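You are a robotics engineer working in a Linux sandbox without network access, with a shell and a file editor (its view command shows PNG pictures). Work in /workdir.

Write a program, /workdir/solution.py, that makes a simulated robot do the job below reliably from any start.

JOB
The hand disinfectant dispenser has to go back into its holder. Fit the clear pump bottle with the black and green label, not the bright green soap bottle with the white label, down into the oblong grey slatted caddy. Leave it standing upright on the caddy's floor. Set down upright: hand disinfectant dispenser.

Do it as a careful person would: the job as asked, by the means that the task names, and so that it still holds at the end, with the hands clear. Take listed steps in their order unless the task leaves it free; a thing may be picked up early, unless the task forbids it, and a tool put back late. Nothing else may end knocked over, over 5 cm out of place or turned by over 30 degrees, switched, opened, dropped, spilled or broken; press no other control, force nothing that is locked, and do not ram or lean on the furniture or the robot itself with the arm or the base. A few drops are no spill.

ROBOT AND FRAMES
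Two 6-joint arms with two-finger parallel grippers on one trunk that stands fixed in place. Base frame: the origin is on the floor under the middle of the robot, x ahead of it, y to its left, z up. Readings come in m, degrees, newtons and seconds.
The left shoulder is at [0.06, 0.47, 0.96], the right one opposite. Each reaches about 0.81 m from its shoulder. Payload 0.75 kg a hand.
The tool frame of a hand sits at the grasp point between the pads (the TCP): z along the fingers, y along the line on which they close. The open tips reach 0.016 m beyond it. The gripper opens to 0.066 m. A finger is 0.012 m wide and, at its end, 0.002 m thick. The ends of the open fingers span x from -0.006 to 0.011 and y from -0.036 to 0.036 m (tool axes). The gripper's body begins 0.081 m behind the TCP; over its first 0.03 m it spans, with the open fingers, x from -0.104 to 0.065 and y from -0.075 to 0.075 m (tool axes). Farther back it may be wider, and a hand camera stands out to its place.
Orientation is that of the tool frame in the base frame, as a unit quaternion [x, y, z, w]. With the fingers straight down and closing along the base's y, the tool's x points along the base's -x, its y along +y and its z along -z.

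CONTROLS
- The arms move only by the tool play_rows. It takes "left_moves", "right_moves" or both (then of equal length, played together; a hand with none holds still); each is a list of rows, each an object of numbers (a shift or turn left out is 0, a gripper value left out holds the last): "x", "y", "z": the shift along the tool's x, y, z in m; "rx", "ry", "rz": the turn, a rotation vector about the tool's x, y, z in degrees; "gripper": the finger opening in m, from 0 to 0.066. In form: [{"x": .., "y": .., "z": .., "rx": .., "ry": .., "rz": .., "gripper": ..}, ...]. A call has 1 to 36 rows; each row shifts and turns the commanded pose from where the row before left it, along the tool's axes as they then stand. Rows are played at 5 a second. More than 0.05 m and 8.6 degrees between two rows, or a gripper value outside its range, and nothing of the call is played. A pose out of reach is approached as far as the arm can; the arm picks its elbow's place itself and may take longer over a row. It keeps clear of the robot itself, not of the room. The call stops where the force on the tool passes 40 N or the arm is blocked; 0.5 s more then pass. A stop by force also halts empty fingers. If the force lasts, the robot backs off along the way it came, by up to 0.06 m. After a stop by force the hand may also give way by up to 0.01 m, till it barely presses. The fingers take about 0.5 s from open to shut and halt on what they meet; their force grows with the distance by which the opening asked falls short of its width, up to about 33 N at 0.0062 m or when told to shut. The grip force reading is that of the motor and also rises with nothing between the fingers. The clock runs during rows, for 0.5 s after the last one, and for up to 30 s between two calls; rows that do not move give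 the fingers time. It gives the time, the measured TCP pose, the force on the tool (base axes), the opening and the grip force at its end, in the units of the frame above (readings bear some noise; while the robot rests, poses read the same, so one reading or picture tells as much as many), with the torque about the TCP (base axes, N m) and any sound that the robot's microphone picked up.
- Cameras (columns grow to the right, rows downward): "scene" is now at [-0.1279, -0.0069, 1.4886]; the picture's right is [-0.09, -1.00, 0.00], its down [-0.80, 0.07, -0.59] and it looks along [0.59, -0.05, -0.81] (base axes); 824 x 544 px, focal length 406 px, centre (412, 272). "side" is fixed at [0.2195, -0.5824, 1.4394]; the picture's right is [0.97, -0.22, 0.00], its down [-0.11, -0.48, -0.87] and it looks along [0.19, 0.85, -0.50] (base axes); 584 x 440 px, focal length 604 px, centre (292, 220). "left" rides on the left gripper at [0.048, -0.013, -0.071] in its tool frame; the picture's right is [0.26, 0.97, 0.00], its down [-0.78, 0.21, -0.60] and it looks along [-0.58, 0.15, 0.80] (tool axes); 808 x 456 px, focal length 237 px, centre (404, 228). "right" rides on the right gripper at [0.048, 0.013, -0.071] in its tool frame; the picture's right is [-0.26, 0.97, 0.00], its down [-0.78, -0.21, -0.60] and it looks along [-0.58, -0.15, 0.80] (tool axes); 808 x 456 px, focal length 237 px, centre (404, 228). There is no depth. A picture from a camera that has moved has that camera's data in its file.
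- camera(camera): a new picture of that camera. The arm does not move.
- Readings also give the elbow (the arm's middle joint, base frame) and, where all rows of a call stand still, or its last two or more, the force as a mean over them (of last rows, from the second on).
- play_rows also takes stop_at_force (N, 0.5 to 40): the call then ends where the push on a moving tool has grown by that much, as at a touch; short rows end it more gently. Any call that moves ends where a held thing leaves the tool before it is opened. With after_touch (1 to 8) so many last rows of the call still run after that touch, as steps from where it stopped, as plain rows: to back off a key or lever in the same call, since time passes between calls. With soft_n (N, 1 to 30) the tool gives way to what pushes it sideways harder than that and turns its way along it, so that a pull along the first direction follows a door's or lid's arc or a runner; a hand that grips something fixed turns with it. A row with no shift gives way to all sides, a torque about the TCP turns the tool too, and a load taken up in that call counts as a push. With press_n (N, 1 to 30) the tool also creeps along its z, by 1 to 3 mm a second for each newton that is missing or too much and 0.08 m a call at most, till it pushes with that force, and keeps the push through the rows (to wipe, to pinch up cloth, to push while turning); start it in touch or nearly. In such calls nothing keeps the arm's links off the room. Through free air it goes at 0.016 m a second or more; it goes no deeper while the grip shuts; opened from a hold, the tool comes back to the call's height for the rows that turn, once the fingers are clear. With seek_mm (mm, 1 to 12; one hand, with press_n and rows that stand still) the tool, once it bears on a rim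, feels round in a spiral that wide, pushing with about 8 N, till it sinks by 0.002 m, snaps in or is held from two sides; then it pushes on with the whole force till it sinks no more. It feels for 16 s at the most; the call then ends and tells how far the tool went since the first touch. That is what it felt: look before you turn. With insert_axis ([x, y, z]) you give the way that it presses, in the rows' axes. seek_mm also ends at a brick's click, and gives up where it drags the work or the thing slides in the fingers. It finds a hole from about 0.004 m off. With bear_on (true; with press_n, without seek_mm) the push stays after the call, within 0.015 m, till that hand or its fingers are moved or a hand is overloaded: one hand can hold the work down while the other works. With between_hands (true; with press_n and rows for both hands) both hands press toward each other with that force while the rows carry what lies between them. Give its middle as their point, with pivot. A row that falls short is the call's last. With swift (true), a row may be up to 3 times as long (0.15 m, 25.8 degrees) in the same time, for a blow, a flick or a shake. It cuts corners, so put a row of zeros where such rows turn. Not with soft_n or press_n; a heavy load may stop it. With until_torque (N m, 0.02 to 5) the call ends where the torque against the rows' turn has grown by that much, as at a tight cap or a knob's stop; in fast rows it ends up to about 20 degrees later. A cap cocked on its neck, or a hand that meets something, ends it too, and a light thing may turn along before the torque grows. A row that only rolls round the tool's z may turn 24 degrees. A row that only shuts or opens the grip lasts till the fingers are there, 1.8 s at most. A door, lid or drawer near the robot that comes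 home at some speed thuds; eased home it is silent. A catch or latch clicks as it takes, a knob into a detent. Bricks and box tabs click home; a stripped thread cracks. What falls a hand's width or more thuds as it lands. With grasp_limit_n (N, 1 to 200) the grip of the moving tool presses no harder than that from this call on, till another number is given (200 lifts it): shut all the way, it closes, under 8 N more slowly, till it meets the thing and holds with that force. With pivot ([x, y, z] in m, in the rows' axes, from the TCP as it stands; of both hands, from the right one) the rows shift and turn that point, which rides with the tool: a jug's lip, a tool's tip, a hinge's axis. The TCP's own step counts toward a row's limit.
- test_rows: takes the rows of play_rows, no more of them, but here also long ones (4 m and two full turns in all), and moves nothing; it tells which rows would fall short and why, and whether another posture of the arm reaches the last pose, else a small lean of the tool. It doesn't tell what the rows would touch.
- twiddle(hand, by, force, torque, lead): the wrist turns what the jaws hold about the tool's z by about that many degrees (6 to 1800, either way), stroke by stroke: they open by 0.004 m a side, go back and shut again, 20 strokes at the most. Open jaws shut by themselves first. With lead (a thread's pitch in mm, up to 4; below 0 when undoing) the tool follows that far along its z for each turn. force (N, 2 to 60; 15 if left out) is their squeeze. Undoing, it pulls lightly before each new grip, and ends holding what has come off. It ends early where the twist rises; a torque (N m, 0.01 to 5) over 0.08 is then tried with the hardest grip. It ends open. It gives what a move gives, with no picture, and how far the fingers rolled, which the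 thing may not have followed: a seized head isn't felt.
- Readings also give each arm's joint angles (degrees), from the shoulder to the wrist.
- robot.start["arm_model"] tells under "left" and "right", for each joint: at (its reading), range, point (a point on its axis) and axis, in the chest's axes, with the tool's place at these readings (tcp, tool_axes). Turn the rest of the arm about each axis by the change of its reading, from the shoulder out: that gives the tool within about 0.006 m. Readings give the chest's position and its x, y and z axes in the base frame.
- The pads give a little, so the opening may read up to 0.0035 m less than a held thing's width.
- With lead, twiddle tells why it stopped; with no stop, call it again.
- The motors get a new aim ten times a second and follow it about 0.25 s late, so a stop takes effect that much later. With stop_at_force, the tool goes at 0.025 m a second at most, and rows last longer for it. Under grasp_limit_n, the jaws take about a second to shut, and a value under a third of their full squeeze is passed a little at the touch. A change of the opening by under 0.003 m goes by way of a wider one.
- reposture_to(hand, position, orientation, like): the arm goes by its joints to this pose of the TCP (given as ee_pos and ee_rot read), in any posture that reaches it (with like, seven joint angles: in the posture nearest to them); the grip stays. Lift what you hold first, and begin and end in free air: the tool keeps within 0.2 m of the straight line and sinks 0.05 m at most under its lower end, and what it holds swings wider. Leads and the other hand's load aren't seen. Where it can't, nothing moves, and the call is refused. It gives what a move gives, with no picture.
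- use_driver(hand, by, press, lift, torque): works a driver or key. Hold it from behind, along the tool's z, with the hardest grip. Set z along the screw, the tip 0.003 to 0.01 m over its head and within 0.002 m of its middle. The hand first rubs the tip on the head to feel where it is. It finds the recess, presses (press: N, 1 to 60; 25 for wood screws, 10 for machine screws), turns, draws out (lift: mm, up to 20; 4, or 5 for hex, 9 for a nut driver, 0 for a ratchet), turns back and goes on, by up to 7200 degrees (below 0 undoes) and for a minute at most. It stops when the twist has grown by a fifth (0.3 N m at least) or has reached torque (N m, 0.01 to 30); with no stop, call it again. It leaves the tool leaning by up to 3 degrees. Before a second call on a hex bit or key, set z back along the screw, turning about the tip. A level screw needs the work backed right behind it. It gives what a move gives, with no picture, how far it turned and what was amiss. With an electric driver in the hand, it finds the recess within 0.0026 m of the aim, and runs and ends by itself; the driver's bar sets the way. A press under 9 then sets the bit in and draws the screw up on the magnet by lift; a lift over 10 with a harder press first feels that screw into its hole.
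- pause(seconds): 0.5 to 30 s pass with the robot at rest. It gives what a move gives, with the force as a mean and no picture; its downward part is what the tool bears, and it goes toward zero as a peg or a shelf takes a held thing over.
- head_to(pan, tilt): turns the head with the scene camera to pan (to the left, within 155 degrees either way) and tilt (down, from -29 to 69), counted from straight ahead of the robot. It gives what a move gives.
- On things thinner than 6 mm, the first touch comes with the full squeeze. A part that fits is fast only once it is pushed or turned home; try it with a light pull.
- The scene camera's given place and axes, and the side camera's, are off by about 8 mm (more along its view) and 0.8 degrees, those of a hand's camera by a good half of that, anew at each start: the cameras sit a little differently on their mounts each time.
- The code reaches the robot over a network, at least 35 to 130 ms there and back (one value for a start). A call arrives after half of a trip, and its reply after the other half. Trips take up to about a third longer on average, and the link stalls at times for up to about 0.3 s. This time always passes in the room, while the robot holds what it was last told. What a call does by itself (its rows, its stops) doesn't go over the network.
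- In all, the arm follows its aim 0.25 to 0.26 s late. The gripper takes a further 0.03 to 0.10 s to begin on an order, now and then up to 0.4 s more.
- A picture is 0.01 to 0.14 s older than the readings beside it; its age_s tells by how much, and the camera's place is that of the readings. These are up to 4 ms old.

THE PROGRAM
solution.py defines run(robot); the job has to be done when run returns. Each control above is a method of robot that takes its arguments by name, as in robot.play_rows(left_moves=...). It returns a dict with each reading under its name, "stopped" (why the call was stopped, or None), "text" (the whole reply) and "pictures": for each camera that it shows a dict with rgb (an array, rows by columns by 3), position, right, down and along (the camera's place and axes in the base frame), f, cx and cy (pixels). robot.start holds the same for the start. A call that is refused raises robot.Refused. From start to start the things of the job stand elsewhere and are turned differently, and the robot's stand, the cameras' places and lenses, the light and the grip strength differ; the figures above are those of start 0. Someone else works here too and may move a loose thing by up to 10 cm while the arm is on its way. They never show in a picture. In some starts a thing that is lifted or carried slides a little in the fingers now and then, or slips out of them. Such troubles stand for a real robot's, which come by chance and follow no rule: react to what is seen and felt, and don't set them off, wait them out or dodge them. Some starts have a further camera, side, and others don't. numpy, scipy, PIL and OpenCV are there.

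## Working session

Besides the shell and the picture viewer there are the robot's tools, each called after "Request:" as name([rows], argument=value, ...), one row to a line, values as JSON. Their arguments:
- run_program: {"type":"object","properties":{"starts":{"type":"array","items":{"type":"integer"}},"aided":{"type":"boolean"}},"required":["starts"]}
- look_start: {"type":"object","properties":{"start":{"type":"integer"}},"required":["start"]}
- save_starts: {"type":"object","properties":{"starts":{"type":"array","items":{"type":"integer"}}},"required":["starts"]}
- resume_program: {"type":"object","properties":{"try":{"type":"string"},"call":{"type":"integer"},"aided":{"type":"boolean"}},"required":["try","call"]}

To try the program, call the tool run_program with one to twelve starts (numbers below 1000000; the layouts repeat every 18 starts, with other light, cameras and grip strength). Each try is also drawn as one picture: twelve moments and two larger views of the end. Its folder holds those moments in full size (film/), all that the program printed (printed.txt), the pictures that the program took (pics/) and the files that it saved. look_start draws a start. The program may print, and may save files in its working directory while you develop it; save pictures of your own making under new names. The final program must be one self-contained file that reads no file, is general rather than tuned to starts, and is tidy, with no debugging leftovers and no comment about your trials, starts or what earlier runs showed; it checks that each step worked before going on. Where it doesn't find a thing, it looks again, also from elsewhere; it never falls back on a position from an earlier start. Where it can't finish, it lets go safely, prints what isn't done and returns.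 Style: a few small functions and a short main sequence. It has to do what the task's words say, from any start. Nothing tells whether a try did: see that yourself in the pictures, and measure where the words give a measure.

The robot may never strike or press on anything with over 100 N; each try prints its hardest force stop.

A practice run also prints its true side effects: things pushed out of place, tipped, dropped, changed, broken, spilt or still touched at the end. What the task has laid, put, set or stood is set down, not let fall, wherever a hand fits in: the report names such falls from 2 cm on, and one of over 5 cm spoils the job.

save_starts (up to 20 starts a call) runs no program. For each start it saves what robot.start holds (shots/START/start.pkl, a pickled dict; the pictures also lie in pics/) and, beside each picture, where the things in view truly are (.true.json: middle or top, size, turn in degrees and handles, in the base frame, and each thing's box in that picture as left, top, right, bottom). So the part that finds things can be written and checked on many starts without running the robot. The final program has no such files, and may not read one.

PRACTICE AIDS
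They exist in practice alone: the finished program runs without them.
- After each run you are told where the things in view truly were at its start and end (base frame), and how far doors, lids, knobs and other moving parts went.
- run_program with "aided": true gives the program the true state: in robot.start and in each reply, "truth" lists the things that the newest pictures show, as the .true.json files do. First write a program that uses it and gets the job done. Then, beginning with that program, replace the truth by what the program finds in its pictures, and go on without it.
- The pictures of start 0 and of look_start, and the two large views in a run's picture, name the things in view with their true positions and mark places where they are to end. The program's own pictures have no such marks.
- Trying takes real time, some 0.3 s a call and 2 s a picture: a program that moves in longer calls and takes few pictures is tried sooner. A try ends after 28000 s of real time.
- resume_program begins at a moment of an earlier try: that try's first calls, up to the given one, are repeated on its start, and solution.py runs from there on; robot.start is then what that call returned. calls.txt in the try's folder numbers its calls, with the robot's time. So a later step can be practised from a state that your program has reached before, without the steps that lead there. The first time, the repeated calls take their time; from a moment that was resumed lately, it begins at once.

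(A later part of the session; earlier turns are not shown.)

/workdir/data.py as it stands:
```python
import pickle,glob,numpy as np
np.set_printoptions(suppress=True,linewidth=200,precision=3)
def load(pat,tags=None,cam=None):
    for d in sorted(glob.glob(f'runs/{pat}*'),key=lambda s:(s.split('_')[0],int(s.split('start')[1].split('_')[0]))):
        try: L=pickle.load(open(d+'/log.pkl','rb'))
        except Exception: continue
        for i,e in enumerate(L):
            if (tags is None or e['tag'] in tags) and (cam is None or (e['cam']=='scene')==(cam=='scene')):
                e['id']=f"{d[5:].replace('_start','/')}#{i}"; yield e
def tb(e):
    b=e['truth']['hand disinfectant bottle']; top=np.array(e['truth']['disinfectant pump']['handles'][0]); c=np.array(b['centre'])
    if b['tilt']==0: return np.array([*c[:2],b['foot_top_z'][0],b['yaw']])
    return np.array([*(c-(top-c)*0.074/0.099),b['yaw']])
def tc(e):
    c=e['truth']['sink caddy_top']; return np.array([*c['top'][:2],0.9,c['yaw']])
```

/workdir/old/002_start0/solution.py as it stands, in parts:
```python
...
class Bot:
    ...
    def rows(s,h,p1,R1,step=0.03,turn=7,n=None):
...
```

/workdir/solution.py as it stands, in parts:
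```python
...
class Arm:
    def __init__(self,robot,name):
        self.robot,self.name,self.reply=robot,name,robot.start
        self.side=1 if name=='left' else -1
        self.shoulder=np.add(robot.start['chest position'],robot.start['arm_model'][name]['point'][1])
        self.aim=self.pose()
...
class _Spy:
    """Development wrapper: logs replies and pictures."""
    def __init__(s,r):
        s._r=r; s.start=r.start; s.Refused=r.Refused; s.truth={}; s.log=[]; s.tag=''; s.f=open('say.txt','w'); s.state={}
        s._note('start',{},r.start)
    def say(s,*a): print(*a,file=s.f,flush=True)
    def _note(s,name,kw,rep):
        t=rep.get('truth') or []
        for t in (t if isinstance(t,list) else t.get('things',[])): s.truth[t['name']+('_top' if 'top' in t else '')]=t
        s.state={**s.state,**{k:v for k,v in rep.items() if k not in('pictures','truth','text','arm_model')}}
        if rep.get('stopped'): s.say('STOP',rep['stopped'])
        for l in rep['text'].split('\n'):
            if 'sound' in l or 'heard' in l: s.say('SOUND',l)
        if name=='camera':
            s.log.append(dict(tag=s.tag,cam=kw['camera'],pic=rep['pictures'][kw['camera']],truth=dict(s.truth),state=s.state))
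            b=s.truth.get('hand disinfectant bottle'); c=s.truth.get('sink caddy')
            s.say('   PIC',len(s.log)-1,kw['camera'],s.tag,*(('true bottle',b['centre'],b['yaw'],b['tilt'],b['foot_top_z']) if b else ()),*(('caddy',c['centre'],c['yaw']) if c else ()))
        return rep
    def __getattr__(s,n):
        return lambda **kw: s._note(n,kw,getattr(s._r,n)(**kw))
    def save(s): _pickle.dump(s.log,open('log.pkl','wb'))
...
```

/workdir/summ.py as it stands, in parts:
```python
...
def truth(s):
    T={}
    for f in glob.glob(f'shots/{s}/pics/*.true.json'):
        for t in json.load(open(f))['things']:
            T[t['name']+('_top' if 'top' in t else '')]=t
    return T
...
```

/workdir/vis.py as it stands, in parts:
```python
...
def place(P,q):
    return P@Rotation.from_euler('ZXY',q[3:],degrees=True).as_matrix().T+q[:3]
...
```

View /tmp/b.png

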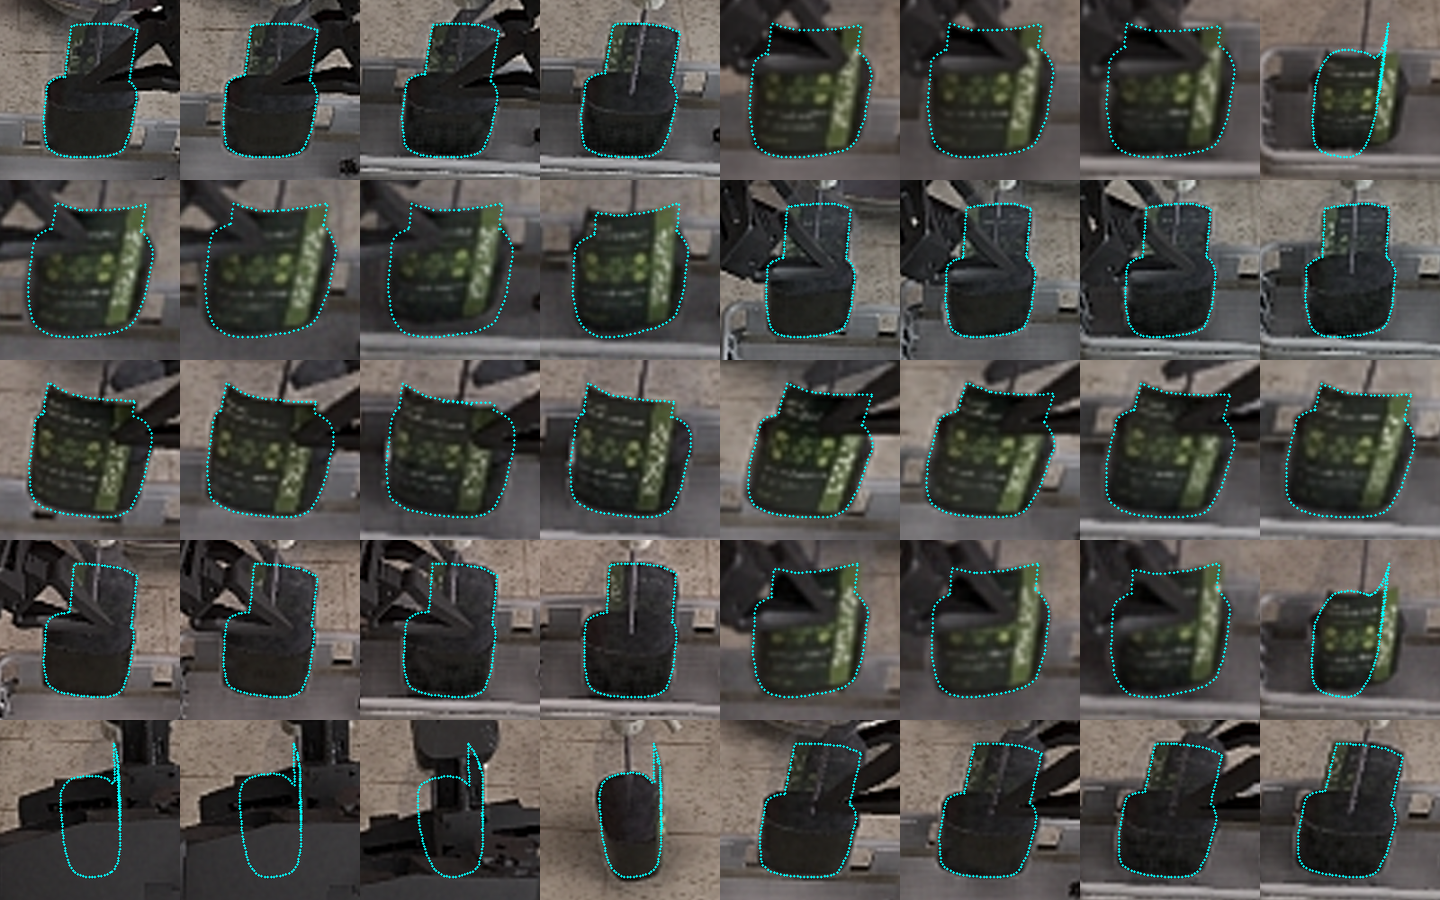

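```bash
cd /workdir; cat > core.py <<'E'
"""Stand the hand disinfectant dispenser upright in the grey caddy.

Things are found by fitting their outlines to the pictures. A pose is
[x, y, z, yaw, lean, lean] in metres and degrees, taken at the middle of the foot.
"""
from collections import namedtuple
from itertools import product

import cv2
import numpy as np
from scipy.ndimage import map_coordinates
from scipy.optimize import least_squares
from scipy.spatial.transform import Rotation, Slerp

UP = np.array([0.0, 0.0, 1.0])
COUNTER, CADDY_FLOOR, CADDY_RIM = 0.9, 0.907, 0.949
CARRY = CADDY_RIM + 0.043       # height of the carried bottle's foot
GRIP = 0.076                    # height of the grip over the bottle's foot
OPEN = 0.066
UPPER_ARM, FOREARM, HAND, REACH = 0.306, 0.3, 0.2, 0.595

Plan = namedtuple("Plan", "arm heading pitch spot end_heading into_caddy")


class Trouble(Exception):
    """A step did not go as it should."""


# ---------------------------------------------------------------- shapes

def wrap(angle):
    return (angle + 180) % 360 - 180


def ahead(heading):
    return np.array([np.cos(np.radians(heading)), np.sin(np.radians(heading)), 0.0])


def facing(heading, pitch):
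    """Tool orientation with the fingers pitched down and closing level."""
    return Rotation.from_euler("ZY", [heading, 90 + pitch], degrees=True)


def at_height(point, z):
    return np.array([point[0], point[1], z])


def axes_of(pose):
    return Rotation.from_euler("ZXY", pose[3:], degrees=True).as_matrix()


def to_base(points, pose):
    return points @ axes_of(pose).T + pose[:3]


def to_local(point, pose):
    return (point[:3] - pose[:3]) @ axes_of(pose)


def oval(a, b, z, power=2.0):
    turn = (np.arange(40) + 0.5) * np.pi / 20
    c, s = np.cos(turn), np.sin(turn)
    r = (abs(c) ** power + abs(s) ** power) ** (-1 / power)
    return np.stack([a * r * c, b * r * s, np.full(40, z)], -1)


def oblong(a, b, z, corner=0.018):
    points = oval(corner, corner, z)
    return points + np.sign(points) * [a - corner, b - corner, 0]


def bottle_shape():
    """The bottle's dark parts, each convex: the liquid and strips of the label."""
    liquid = [oval(0.0345 * k, 0.023 * k, z, 2.8) for k, z in ((0.92, -0.001), (1, 0.016), (1, 0.048))]
    x = np.array([-0.032, -0.025, -0.012, 0.004, 0.018])
    y = -0.0235 * (1 - abs(x / 0.035) ** 2.8) ** (1 / 2.8)
    label = [np.array([[x[j] * k, y[j] * k, z] for j in (i, i + 1) for k, z in ((1, 0.04), (0.97, 0.096))])
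             for i in range(4)]
    return [np.concatenate(liquid)] + label


BOTTLE = bottle_shape()
CADDY = [np.concatenate([oblong(0.1025, 0.051, 0.043), oblong(0.1, 0.049, 0.016), oblong(0.096, 0.047, 0)])]
FINGERTIPS = [np.array([[9, 33, 16], [-1, 33, 16], [9, 34, 16], [-6.6, 33, -12], [13, 33, -12], [15, 45.4, -12]])
              * [0.001, 0.001 * side, 0.001] for side in (1, -1)]


# ---------------------------------------------------------------- seeing

def sample(image, pixels):
    return map_coordinates(image, [pixels[..., 1], pixels[..., 0]], order=1, mode="nearest")


class View:
    """A picture with its camera."""

    def __init__(self, picture):
        self.rgb = cv2.GaussianBlur(np.asarray(picture["rgb"], np.float32), (0, 0), 0.8)
        self.position = np.array(picture["position"], float)
        self.axes = np.array([picture["right"], picture["down"], picture["along"]], float)
        self.f, self.centre = picture["f"], np.array([picture["cx"], picture["cy"]]) - 0.5

    def project(self, points):
        local = (points - self.position) @ self.axes.T
        return self.centre + self.f * local[..., :2] / np.maximum(local[..., 2:], 0.01)

    def scale(self, pose):
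        return self.f / np.linalg.norm(pose[:3] - self.position)

    def colours(self, points):
        return np.stack([sample(self.rgb[..., c], self.project(points)) for c in range(3)], -1)

    def balanced(self, near, radius):
        """Red, green and blue as shares of the counter's colour around a place."""
        around = np.concatenate([oval(r, r, 0) for r in (radius, 0.8 * radius)]) + near[:3]
        return np.moveaxis((self.rgb + 3) / (np.median(self.colours(around), 0) + 3), -1, 0)

    def darkness(self, near, radius=0.075):
        """High on black and on green, which the bottle is."""
        red, green, blue = self.balanced(near, radius)
        tone = np.minimum((red + blue) / 2, red + blue - green)
        return -np.log(np.maximum(tone, 0.33) + 0.25) / 0.35

    def greyness(self, near):
        """High where it is bluer than the beige counter, as the caddy is."""
        red, _, blue = self.balanced(near, 0.15)
        return np.clip(np.log((blue + 0.05) / (red + 0.05)) / 0.12, 0, 1.2)


def look(robot, camera):
    return View(robot.camera(camera=camera)["pictures"][camera])


def outline(view, shape, pose, count=90):
    """Points of a shape that lie on its outline in a view, and their outward directions there."""
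    pixels = [view.project(to_base(part, pose)).astype(np.float32) for part in shape]
    corners = [cv2.convexHull(p, returnPoints=False)[:, 0] for p in pixels]
    hulls = [p[c] for p, c in zip(pixels, corners)]
    gap = max(cv2.arcLength(hull, True) for hull in hulls) / count
    points, normals = [], []
    for part, corner, hull in zip(shape, corners, hulls):
        sides = np.roll(hull, -1, 0) - hull
        ends = np.r_[0, np.cumsum(np.linalg.norm(sides, axis=1))]
        for along in np.arange(gap / 2, ends[-1], gap):
            i = np.searchsorted(ends, along) - 1
            length = ends[i + 1] - ends[i]
            share, normal = (along - ends[i]) / length, np.array([sides[i, 1], -sides[i, 0]]) / length
            beside = tuple(map(float, hull[i] + share * sides[i] + 0.5 * normal))
            if all(cv2.pointPolygonTest(other, beside, False) < 0 for other in hulls):
                points.append((1 - share) * part[corner[i]] + share * part[corner[(i + 1) % len(corner)]])
                normals.append(normal)
    return np.array(points), np.array(normals)


def contrast(image, pixels, steps):
    """How well an outline matches: 1 where all of it is a clear edge."""
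    return np.clip(sample(image, pixels - steps) - sample(image, pixels + steps), -0.3, 1).mean(-1)


def best(scored):
    return max(scored, key=lambda item: item[0])


def search(view, image, shape, pose, radius, step=0.005, heights=(0,)):
    """Shift a shape over a grid; gives the best match and its pose."""
    points, normals = outline(view, shape, pose, 40)
    span = np.arange(-radius, radius + step / 2, step)
    shifts = np.array(list(product(span, span, heights)))
    pixels = view.project(to_base(points, pose) + shifts[:, None])
    matches = contrast(image, pixels, 0.9 * step * view.scale(pose) * normals)
    return matches.max(), pose + np.r_[shifts[matches.argmax()], 0, 0, 0]


def nearest_edges(image, pixels, normals, reach):
    """The strongest edge across the outline at each of its points, and how clear it is."""
    steps = np.arange(-reach, reach + 0.01, 0.25)
    lines = pixels[:, None] + steps[:, None] * normals[:, None]
    slopes = sample(image, lines - normals[:, None]) - sample(image, lines + normals[:, None])
    peak = (slopes * (1 - 0.3 * (steps / reach) ** 2)).argmax(1)
    weights = np.clip(slopes[np.arange(len(peak)), peak] / 0.4, 0, 1) * (abs(steps[peak]) < reach - 0.3)
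    return pixels + steps[peak, None] * normals, weights


def fit(view, image, shape, pose, spread, reaches=(0.008, 0.006, 0.004, 0.003, 0.003)):
    """Draw a shape's outline onto the edges near it; spread tells how unsure each number of the pose is."""
    first, moves = pose, np.diag(spread)[np.flatnonzero(spread)]
    change = np.zeros(len(moves))
    for reach in np.maximum(2.5, np.array(reaches) * view.scale(pose)):
        points, normals = outline(view, shape, pose)
        edges, weights = nearest_edges(image, view.project(to_base(points, pose)), normals, reach)

        def misfit(trial):
            off = ((view.project(to_base(points, first + trial @ moves)) - edges) * normals).sum(1)
            return np.r_[0.7 * weights * off / (1 + (3 * off / reach) ** 2) ** 0.375, trial]

        change = least_squares(misfit, change, method="lm").x
        pose = first + change @ moves
    points, normals = outline(view, shape, pose)
    return contrast(image, view.project(to_base(points, pose)), max(1.5, 0.003 * view.scale(pose)) * normals), pose


def find_caddy(view):
    image = view.greyness(np.array([0.48, 0.0, COUNTER]))
    match, pose = best(search(view, image, CADDY, np.array([x, y, COUNTER, yaw, 0, 0]), 0.12, 0.008)
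                       for x, y, yaw in product((0.36, 0.58), (-0.3, -0.06, 0.18), range(45, 136, 15)))
    if match < 0.5:
        return None
    return fit(view, view.greyness(pose), CADDY, pose, [0.02, 0.02, 0, 15, 0, 0])[1]


def find_bottle(view, caddy):
    """The upright bottle, on the counter or in the caddy."""
    image = view.darkness(np.array([0.45, 0.1, COUNTER]), 0.14)
    _, rough = best(search(view, image, BOTTLE, np.array([x, y, COUNTER, yaw, 0, 0]), 0.12, 0.008)
                    for x, y, yaw in product((0.34, 0.58), (-0.3, -0.06, 0.18, 0.42), range(0, 360, 45)))
    image = view.darkness(rough)
    foot = at_height(rough, CADDY_FLOOR if gap_to(caddy, rough) < 0 else COUNTER)
    guesses = [search(view, image, BOTTLE, np.r_[foot, yaw, 0, 0], 0.03)[1] for yaw in range(0, 360, 30)]
    match, pose = best(fit(view, image, BOTTLE, guess, [0.02, 0.02, 0, 40, 0, 0]) for guess in guesses)
    return pose if match > 0.62 else None


def gap_to(caddy, point):
    """Level distance from the caddy's outline; below zero inside it."""
    beyond = abs(to_local(point, caddy)[:2]) - [0.103, 0.052]
    return np.linalg.norm(np.maximum(beyond, 0)) + min(beyond.max(), 0)


def is_bare(view, pose, a, b):
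    """Whether an oval of a surface is all of one colour."""
    rings = [oval(a * k, b * k, 0, 3) for k in np.arange(0.1, 1.05, 0.1)]
    colours = view.colours(to_base(np.concatenate(rings), pose)) + 3
    return abs(np.log(colours / np.median(colours, 0))).max() < 0.42


def stands_in(caddy, bottle):
    return bool(np.all(abs(to_local(bottle, caddy)[:2]) < [0.055, 0.018]))


# ---------------------------------------------------------------- moving

class Arm:
    """One arm: keeps its commanded pose, its last readings and its camera's true place."""

    def __init__(self, robot, name):
        self.robot, self.name, self.reply = robot, name, robot.start
        self.side = 1 if name == "left" else -1
        self.shoulder = np.add(robot.start["chest position"], robot.start["arm_model"][name]["point"][1])
        self.aim, self.aim_turn = self.position(), self.turn()
        self.camera_error = (0, np.zeros(6))
        self.held_width, self.hang = None, GRIP

    def position(self):
        return np.array(self.reply[self.name + "_ee_pos"])

    def turn(self):
        return Rotation.from_quat(self.reply[self.name + "_ee_rot"])

    def width(self):
        return self.reply[self.name + "_width"]

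    def wrist(self, position, turn):
        return position - HAND * turn.apply(UP) - self.shoulder

    def ease(self, position, turn):
        """1 for a comfortable pose, less near the arm's limits, below 0 beyond them."""
        wrist = self.wrist(position, turn)
        span = np.linalg.norm(wrist)
        if not 0.18 < span < REACH:
            return -1
        rise = np.arcsin(wrist[2] / span) - np.arccos((span ** 2 + FOREARM ** 2 - UPPER_ARM ** 2) / (2 * span * FOREARM))
        forearm = np.cos(rise) * ahead(np.degrees(np.arctan2(wrist[1], wrist[0]))) + np.sin(rise) * UP
        bend = np.degrees(np.arccos(np.clip(forearm @ turn.apply(UP), -1, 1)))
        return min((REACH - span) / 0.04, (115 - bend) / 25, bend / 25, 1)

    def play(self, rows):
        for i in range(0, len(rows), 36):
            self.reply = self.robot.play_rows(**{self.name + "_moves": rows[i:i + 36]})
            if self.reply["stopped"]:
                self.aim, self.aim_turn = self.position(), self.turn()
                raise Trouble(self.reply["stopped"])

    def row_to(self, position, turn):
        """The row that takes the commanded pose there, drawn in where the arm is too short."""
        wrist = self.wrist(position, turn)
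        excess = 1 - np.sqrt(0.6 ** 2 - wrist[2] ** 2) / np.linalg.norm(wrist[:2])
        position = position - max(0, excess) * at_height(wrist, 0)
        back = self.aim_turn.inv()
        numbers = np.r_[back.apply(position - self.aim), (back * turn).as_rotvec(degrees=True)]
        self.aim, self.aim_turn = position, turn
        return dict(zip(("x", "y", "z", "rx", "ry", "rz"), numbers.tolist()))

    def move(self, position, turn=None, step=0.035):
        start, turn = self.aim, self.aim_turn if turn is None else turn
        angle = np.degrees((self.aim_turn.inv() * turn).magnitude())
        count = 1 + int(max(np.linalg.norm(position - start) / step, angle / 7))
        turns = Slerp([0, count], Rotation.concatenate([self.aim_turn, turn]))
        self.play([self.row_to(start + (position - start) * i / count, turns(i)) for i in range(1, count + 1)])

    def grip(self, opening):
        self.play([{"gripper": opening}])

    def park(self):
        """Rise over the bottle's height and go aside, out of the head camera's view."""
        self.move(at_height(self.aim, max(self.aim[2], 1.15)))
        self.move(np.array([0.33, 0.55 * self.side, 1.2]), facing(0, 55))

    def calibrate(self, picture):
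        """Tell from the open fingertips in a picture how far the hand's camera sits off its given place."""
        view = View(picture)
        image = view.darkness(self.position() + self.turn().apply([0.03, 0, 0.03]), 0.01)
        view.position = self.turn().inv().apply(view.position - self.position())
        view.axes = self.turn().inv().apply(view.axes)
        _, rough = search(view, image, FINGERTIPS, np.zeros(6), 0.014, 0.002, np.arange(-0.009, 0.01, 0.003))
        found = fit(view, image, FINGERTIPS, rough, [0.004, 0.004, 0.004, 0, 0, 0], (0.003, 0.002, 0.0015))
        self.camera_error = best([self.camera_error, found])

    def look(self):
        picture = self.robot.camera(camera=self.name)["pictures"][self.name]
        self.calibrate(picture)
        view = View(picture)
        view.position -= self.turn().apply(self.camera_error[1][:3])
        return view


# ---------------------------------------------------------------- planning

def ease_at(arm, foot, heading, pitch, height):
    return arm.ease(at_height(foot, height + GRIP), facing(heading, pitch))


def grasps(arms, bottle, pitches, skews):
    """Ways to take the bottle across its narrow side, each with its merit."""
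    for arm, end, pitch, skew in product(arms, (0, 180), pitches, skews):
        heading = wrap(bottle[3] + end + skew)
        ease = min(ease_at(arm, bottle[:3] - back * ahead(heading), heading, pitch, COUNTER + 0.03) for back in (0, 0.07))
        if ease > 0:
            yield ease - (35 - pitch) / 25 - abs(skew) / 12, arm, heading, pitch


def plans_into_caddy(arms, bottle, caddy, spots):
    for merit, arm, heading, pitch in grasps(arms, bottle, (35, 30), (0,)):
        for spot, slant in product(spots, (0, 5, 10, 15)):
            end_heading = caddy[3] - 90 - arm.side * (90 - slant)
            ease = ease_at(arm, spot, end_heading, pitch, CARRY)
            if ease > 0.1 and abs(end_heading - heading) < 170:
                cost = slant / 30 + 5 * np.linalg.norm(spot - spots[0])
                yield merit + min(ease, 0.7) - cost, Plan(arm, heading, pitch, spot, end_heading, True)


def plans_via_counter(arms, view, bottle, caddy, spots):
    """Ways to stand the bottle on bare counter so that an arm can take it on into the caddy."""
    stops = [np.array([x, y, COUNTER]) for x in np.linspace(bottle[0], caddy[0] - 0.06, 3)
             for y in caddy[1] + np.arange(0.15, 0.46, 0.05)]
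    stops = [stop for stop in stops if gap_to(caddy, stop) > 0.08 and is_bare(view, np.r_[stop, 0, 0, 0], 0.06, 0.06)]
    ways = list(grasps(arms, bottle, (35, 30, 25), (0, -10, 10, -20, 20)))
    for stop, end_heading in product(stops, range(-90, 91, 15)):
        onward = [merit for merit, _ in plans_into_caddy(arms, np.r_[stop, end_heading, 0, 0], caddy, spots)]
        for merit, arm, heading, pitch in ways if onward else ():
            ease = ease_at(arm, stop, end_heading, pitch, CARRY)
            if ease > 0 and abs(end_heading - heading) < 170:
                cost = np.linalg.norm(stop - bottle[:3]) + abs(end_heading - heading) / 500
                yield merit + ease + max(onward) - cost, Plan(arm, heading, pitch, stop, end_heading, False)


def choose_plan(arms, view, bottle, caddy):
    middle, *others = [to_base(np.array([along, 0, CADDY_FLOOR - COUNTER]), caddy) for along in (0, 0.012, -0.012, 0.025)]
    in_sight = 0.008 * ahead(caddy[3] - 90)
    spots = [spot for spot in others if is_bare(view, np.r_[spot + in_sight, caddy[3:]], 0.048, 0.01)] + [middle]
    plans = list(plans_into_caddy(arms, bottle, caddy, spots)) or list(plans_via_counter(arms, view, bottle, caddy, spots))
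    if not plans:
        raise Trouble("no arm reaches the bottle")
    return best(plans)[1]


# ---------------------------------------------------------------- the steps

def survey(robot):
    """Find the caddy and the bottle, looking in other directions if need be."""
    for pan, tilt in ((3, 45), (25, 50), (-20, 50)):
        robot.head_to(pan=pan, tilt=tilt)
        view = look(robot, "scene")
        caddy = find_caddy(view)
        bottle = None if caddy is None else find_bottle(view, caddy)
        if bottle is not None:
            return view, bottle, caddy
    raise Trouble("the caddy is not in sight" if caddy is None else "no upright bottle is in sight")


def sight_bottle(arm, expected, leeway):
    """The bottle's pose as the hand's camera sees it."""
    view = arm.look()
    image = view.darkness(expected)
    _, rough = search(view, image, BOTTLE, np.r_[expected[:4], 0, 0], leeway, heights=(-0.008, 0, 0.008))
    match, pose = fit(view, image, BOTTLE, rough, [0.03, 0.03, 0.012, 8, 3, 2])
    if match < 0.5 or abs(pose[3] - expected[3]) > 22:
        raise Trouble("the bottle is not where it was seen")
    return pose


def pick(plan, bottle):
    """Close in on the bottle, looking again at each stage, and grip it."""
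    arm, support, skew = plan.arm, bottle[2], plan.heading - bottle[3]

    def grip_point(back=0.0, up=0.0):
        return at_height(to_base(0.06 * UP, bottle), support + GRIP + up) - back * ahead(bottle[3] + skew)

    for back, up, pitch, leeway in ((0.1, 0.15, 60, 0.06), (0.085, 0.035, plan.pitch + 7, 0.035),
                                    (0.048, 0.015, plan.pitch + 3, 0.02)):
        for _ in range(3):
            arm.move(grip_point(back, up), facing(bottle[3] + skew, pitch))
            bottle = sight_bottle(arm, bottle, leeway)
            if up > 0.1 or abs((grip_point() - arm.position()) @ ahead(bottle[3] + skew + 90)) < back / 7:
                break
    arm.move(grip_point(-0.003), facing(bottle[3] + skew, plan.pitch), step=0.012)
    if arm.position()[2] < arm.aim[2] - 0.008:
        arm.move(arm.aim + 0.008 * UP)
    arm.grip(0)
    if not 0.041 < arm.width() < 0.059:
        raise Trouble("the fingers did not close on the bottle's body")
    arm.held_width, arm.hang = arm.width(), arm.position()[2] - support
    return skew


def check_hold(arm):
    if arm.width() < min(arm.held_width, 0.0475) - 0.0025:
        raise Trouble("the bottle slid in the fingers")


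def carry(plan, caddy, refuges):
    """Lift the bottle and take it over its spot, noting in refuges where it could be set down."""
    arm = plan.arm
    start, end = at_height(arm.aim, CARRY + arm.hang), at_height(plan.spot, CARRY + arm.hang)
    turns = Slerp([0, 1], Rotation.concatenate([arm.aim_turn, facing(plan.end_heading, plan.pitch)]))
    refuges.append((start, turns(0)))
    arm.move(start, step=0.018)
    check_hold(arm)
    shares = np.linspace(0, 1, 2 + int(np.linalg.norm(end - start) / 0.05))
    clear = [gap_to(caddy, start + share * (end - start)) > 0.05 for share in shares]
    for i in range(1, len(shares)):
        if i + 1 < len(shares) and clear[i + 1]:
            continue
        stage = start + shares[i] * (end - start), turns(shares[i])
        arm.move(*stage, step=0.02)
        if clear[i] or i + 1 == len(shares):
            refuges.append(stage)
        check_hold(arm)


def centre_over_caddy(robot, plan, caddy, skew):
    """Shift the held bottle so that the head camera sees its foot over the spot in the caddy."""
    arm, view = plan.arm, look(robot, "scene")
    caddy_now = find_caddy(view)
    expected = np.r_[arm.position() - (arm.hang + 0.004) * UP, plan.end_heading - skew, 0, 0]
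    image = view.darkness(expected)
    match, bottle = fit(view, image, BOTTLE, search(view, image, BOTTLE, expected, 0.055)[1], [0.02, 0.02, 0, 4, 2, 2])
    if caddy_now is None or match < 0.45:
        raise Trouble("the bottle is not seen over the caddy")
    shift = at_height(to_base(to_local(plan.spot, caddy), caddy_now) - bottle[:3], 0)
    arm.move(arm.aim + shift, facing(plan.end_heading + caddy_now[3] - caddy[3], plan.pitch), step=0.015)
    check_hold(arm)
    return np.linalg.norm(shift)


def lower_to_touch(arm):
    """Go down in short steps till the hand no longer follows."""
    while arm.position()[2] > COUNTER + 0.05:
        before = arm.position()[2]
        arm.move(arm.aim - 0.01 * UP, step=0.006)
        if before - arm.position()[2] < 0.005 and arm.position()[2] - arm.aim[2] > 0.008:
            return


def set_down(robot, plan, caddy, skew):
    arm = plan.arm
    if plan.into_caddy and not any(centre_over_caddy(robot, plan, caddy, skew) < 0.007 for _ in range(4)):
        raise Trouble("the bottle does not come over the caddy")
    arm.move(arm.aim - 0.035 * UP, step=0.01)
    lower_to_touch(arm)
    if arm.position()[2] - arm.hang > plan.spot[2] + 0.03:
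        raise Trouble("the bottle stopped short of the floor")


def put_back(arm, refuge):
    """Stand a badly held bottle on the last safe place of its way."""
    position, turn = refuge
    arm.move(at_height(position, arm.aim[2]), turn, step=0.015)
    lower_to_touch(arm)


def let_go(arm):
    """Open and back away under the pump's nozzle, then park."""
    holding = arm.held_width and arm.width() > 0.005
    if holding:
        arm.move(at_height(arm.aim, arm.position()[2] - 0.004))
    arm.grip(OPEN)
    arm.held_width = None
    if holding and arm.position()[2] > CADDY_FLOOR + 0.105:
        arm.move(at_height(arm.aim, CADDY_FLOOR + 0.085), step=0.01)
    back = -at_height(arm.aim_turn.apply(UP), 0)
    arm.move(arm.aim + 0.012 * UP)
    arm.move(arm.aim + 0.1 * back + 0.03 * UP, step=0.015)
    arm.park()


def transfer(robot, plan, bottle, caddy):
    """Carry out a plan; tells whether the bottle was set down in the caddy."""
    arm, refuges, done = plan.arm, [], False
    try:
        skew = pick(plan, bottle)
        carry(plan, caddy, refuges)
        set_down(robot, plan, caddy, skew)
        done = plan.into_caddy
    except Trouble as trouble:
        print("Starting over:", trouble)
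        if arm.held_width and arm.width() > 0.005:
            put_back(arm, refuges[-1])
    let_go(arm)
    return done


def run(robot):
    arms = [Arm(robot, name) for name in ("left", "right")]
    placed = False
    try:
        for arm in arms:
            arm.calibrate(robot.start["pictures"][arm.name])
            arm.park()
        for _ in range(9):
            view, bottle, caddy = survey(robot)
            if placed and stands_in(caddy, bottle):
                print("The dispenser stands in the caddy.")
                return
            placed = transfer(robot, choose_plan(arms, view, bottle, caddy), bottle, caddy)
        print("Not done: the dispenser was not seen standing in the caddy.")
    except Trouble as trouble:
        print("Not done: the dispenser is not in the caddy, as", trouble)
E
cat > devtail.py <<'E'


import pickle as _pickle, inspect as _inspect, builtins as _b, time as _time
np.set_printoptions(suppress=True,linewidth=200,precision=3)
_f=None
def _say(*a):
    if _f: _b.print(*a,file=_f,flush=True)
def print(*a): _say('PRINT',*a); _b.print(*[str(x)[:70] for x in a])
class _Spy:
    def __init__(s,r):
        s._r=r; s.start=r.start; s.Refused=r.Refused; s.truth={}; s.log=[]; s.state={}
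        s._note('start',{},r.start)
    def _note(s,name,kw,rep):
        t=rep.get('truth') or []
        for t in (t if isinstance(t,list) else t.get('things',[])): s.truth[t['name']+('_top' if 'top' in t else '')]=t
        s.state={**s.state,**{k:v for k,v in rep.items() if k not in('pictures','truth','text','arm_model')}}
        s.n=s.__dict__.get('n',-1)+1
        tag=next((f.function for f in _inspect.stack(0) if f.function not in('_note','<lambda>','look','play','move','grip','w','__init__','views')),'')
        if name=='play_rows':
            h='left' if 'left_moves' in kw else 'right'; a=_arms.get(h)
            _say(s.n,f"{rep['time_s']}s",h[0],tag,np.array(rep[h+'_ee_pos']),'err',((np.array(rep[h+'_ee_pos'])-a.aim)*1000).round(),'F',np.round(rep[h+'_force']),'w',rep[h+'_width'])
        if rep.get('stopped'): _say('STOP',rep['stopped'])
        for l in rep['text'].split('\n'):
            if 'sound' in l or 'heard' in l: _say('SOUND',l)
        if name=='camera':
            s.log.append(dict(tag=tag,cam=kw['camera'],pic=rep['pictures'][kw['camera']],truth=dict(s.truth),state=s.state))
            b=s.truth.get('hand disinfectant bottle'); c=s.truth.get('sink caddy')
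            _say(s.n,'  PIC',len(s.log)-1,kw['camera'],tag,*(('true',b['centre'],b['yaw'],b['tilt']) if b else ()),*(('caddy',c['centre'][:2],c['yaw']) if c else ()))
        return rep
    def __getattr__(s,n):
        return lambda **kw: s._note(n,kw,getattr(s._r,n)(**kw))
_arms={}
def _trace(name,show):
    f=globals()[name]
    def w(*a,**k):
        r=f(*a,**k); show(a,r); return r
    globals()[name]=w
_run=run
def run(robot):
    global _f
    _f=open('say.txt','w'); R=_Spy(robot)
    init=Arm.__init__
    def i2(s,r,n): init(s,r,n); _arms[n]=s
    Arm.__init__=i2
    def onfit(a,r):
        k='bottle' if a[2] is BOTTLE else 'caddy' if a[2] is CADDY else 'tips' if a[2] is FINGERTIPS else 'other'
        if R.log: R.log[-1].setdefault('fits',[]).append((k,r[0],r[1],a[0].position.copy()))
        if k=='bottle' and R.log[-1]['tag']!='survey': _say('     fit',round(r[0],2),r[1])
    _trace('fit',onfit)
    _trace('find_bottle',lambda a,r:_say('     bottle',r,round(max([f[1] for f in R.log[-1]['fits'] if f[0]=='bottle'],default=0),2)))
    _trace('find_caddy',lambda a,r:_say('     caddy',r))
    _trace('choose_plan',lambda a,r:_say('PLAN',r.arm.name,*[np.round(x,3) for x in r[1:]]))
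    try: _run(R)
    finally: _pickle.dump(R.log,open('log.pkl','wb'))
E
cat core.py devtail.py > solution.py
cat > t7.py <<'E'
from data import *; import core, time
from core import *
class R: pass
for e in load('003',['survey']):
    s=e['id'].split('/')[1].split('#')[0]
    if s in '2 3 5'.split() and not e['id'].endswith('#0'): continue
    r=R(); r.start=pickle.load(open(f'shots/{s}/start.pkl','rb')); arms=[Arm(r,n) for n in('left','right')]
    t0=time.time(); v=View(e['pic']); c=find_caddy(v); b=find_bottle(v,c)
    print(e['id'],((c-tc(e).tolist().__add__([0,0]))[:2]*1000).round(),((b[:2]-tb(e)[:2])*1000).round(),wrap(b[3]-tb(e)[3]).round(),stands_in(c,b),end=' ')
    if e['id'].endswith('#0'):
        for a in arms: a.calibrate(r.start['pictures'][a.name]); print(round(a.camera_error[0],2),end=' ')
    p=choose_plan(arms,v,b,c); print(p.arm.name,round(p.heading),p.pitch,to_local(p.spot,c)[:2],round(p.end_heading),p.into_caddy,round(time.time()-t0,1))
E
python3 t7.py
```

```text
003/1#0 [ -3. -12.] [-3. -7.] -1.0 False 0.54 0.66 right 24 35 [0.012 0.   ] 90 True 1.5
003/1#9 [ -4. -12.] [-3. -9.] 0.0 True right 91 35 [0. 0.] 90 True 1.4
003/2#0 [-6. -2.] [-6.  1.] -1.0 False 0.52 0.64 right 37 30 [0.012 0.   ] 90 True 1.5
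003/3#0 [ -6. -15.] [ -7. -12.] 0.0 False 0.66 0.66 right 44 35 [0.012 0.   ] 90 True 1.4
003/5#0 [  6. -12.] [11. -1.] 2.0 False 0.63 0.64 left -2 30 [0.025 0.   ] -82 True 1.5
003/6#0 [  4. -15.] [ -2. -10.] 3.0 False 0.63 0.62 right 113 30 [ 0.012 -0.   ] 90 True 1.5
003/6#9 [  5. -16.] [  1. -13.] -4.0 True right 97 35 [0. 0.] 90 True 1.5
003/7#0 [19. -8.] [17. -2.] 1.0 False 0.64 0.66 left 31 30 [0.025 0.   ] -76 True 1.5
003/7#9 [18. -8.] [17. -6.] 6.0 True left -71 30 [0. 0.] -76 True 1.5
003/8#0 [12. -8.] [12. -5.] -3.0 False 0.64 0.67 left -4 30 [0.025 0.   ] -80 True 1.5
003/8#9 [12. -7.] [11. -4.] -2.0 True left -77 30 [0. 0.] -75 True 1.4
003/9#0 [ -5. -13.] [ -2. -10.] -1.0 False 0.64 0.63 right 7 35 [0.012 0.   ] 89 True 1.4
003/9#9 [ -5. -13.] [ -4. -10.] 0.0 True right 84 35 [0. 0.] 90 True 1.3
003/12#0 [7. 7.] [6. 7.] -0.0 False 0.65 0.64 right 53 35 [0.012 0.   ] 90 True 1.4
003/12#9 [6. 7.] [3. 9.] -2.0 True right 89 35 [0. 0.] 90 True 1.4
003/15#0 [-2. -7.] [-6. -2.] 2.0 False 0.66 0.65 left 37 35 [ 0.012 -0.   ] -89 True 1.5
003/15#9 [-2. -7.] [-3. -4.] 3.0 True right 89 35 [0. 0.] 91 True 1.4
003/16#0 [ 2. -4.] [3. 2.] 6.0 False 0.64 0.63 left -20 30 [0.025 0.   ] -77 True 1.5
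003/16#9 [ 2. -4.] [ 1. -1.] -1.0 True right 108 35 [0. 0.] 89 True 1.4
003/17#0 [ 5. -2.] [ 1. 12.] 4.0 False 0.66 0.64 left -76 35 [0.25  0.058] -90 False 1.8
003/17#9 [ 5. -2.] [2. 7.] -1.0 False right 14 35 [0.012 0.   ] 90 True 1.5
003/17#18 [ 5. -2.] [ 5. -1.] -1.0 True right 85 35 [0. 0.] 90 True 1.4
```

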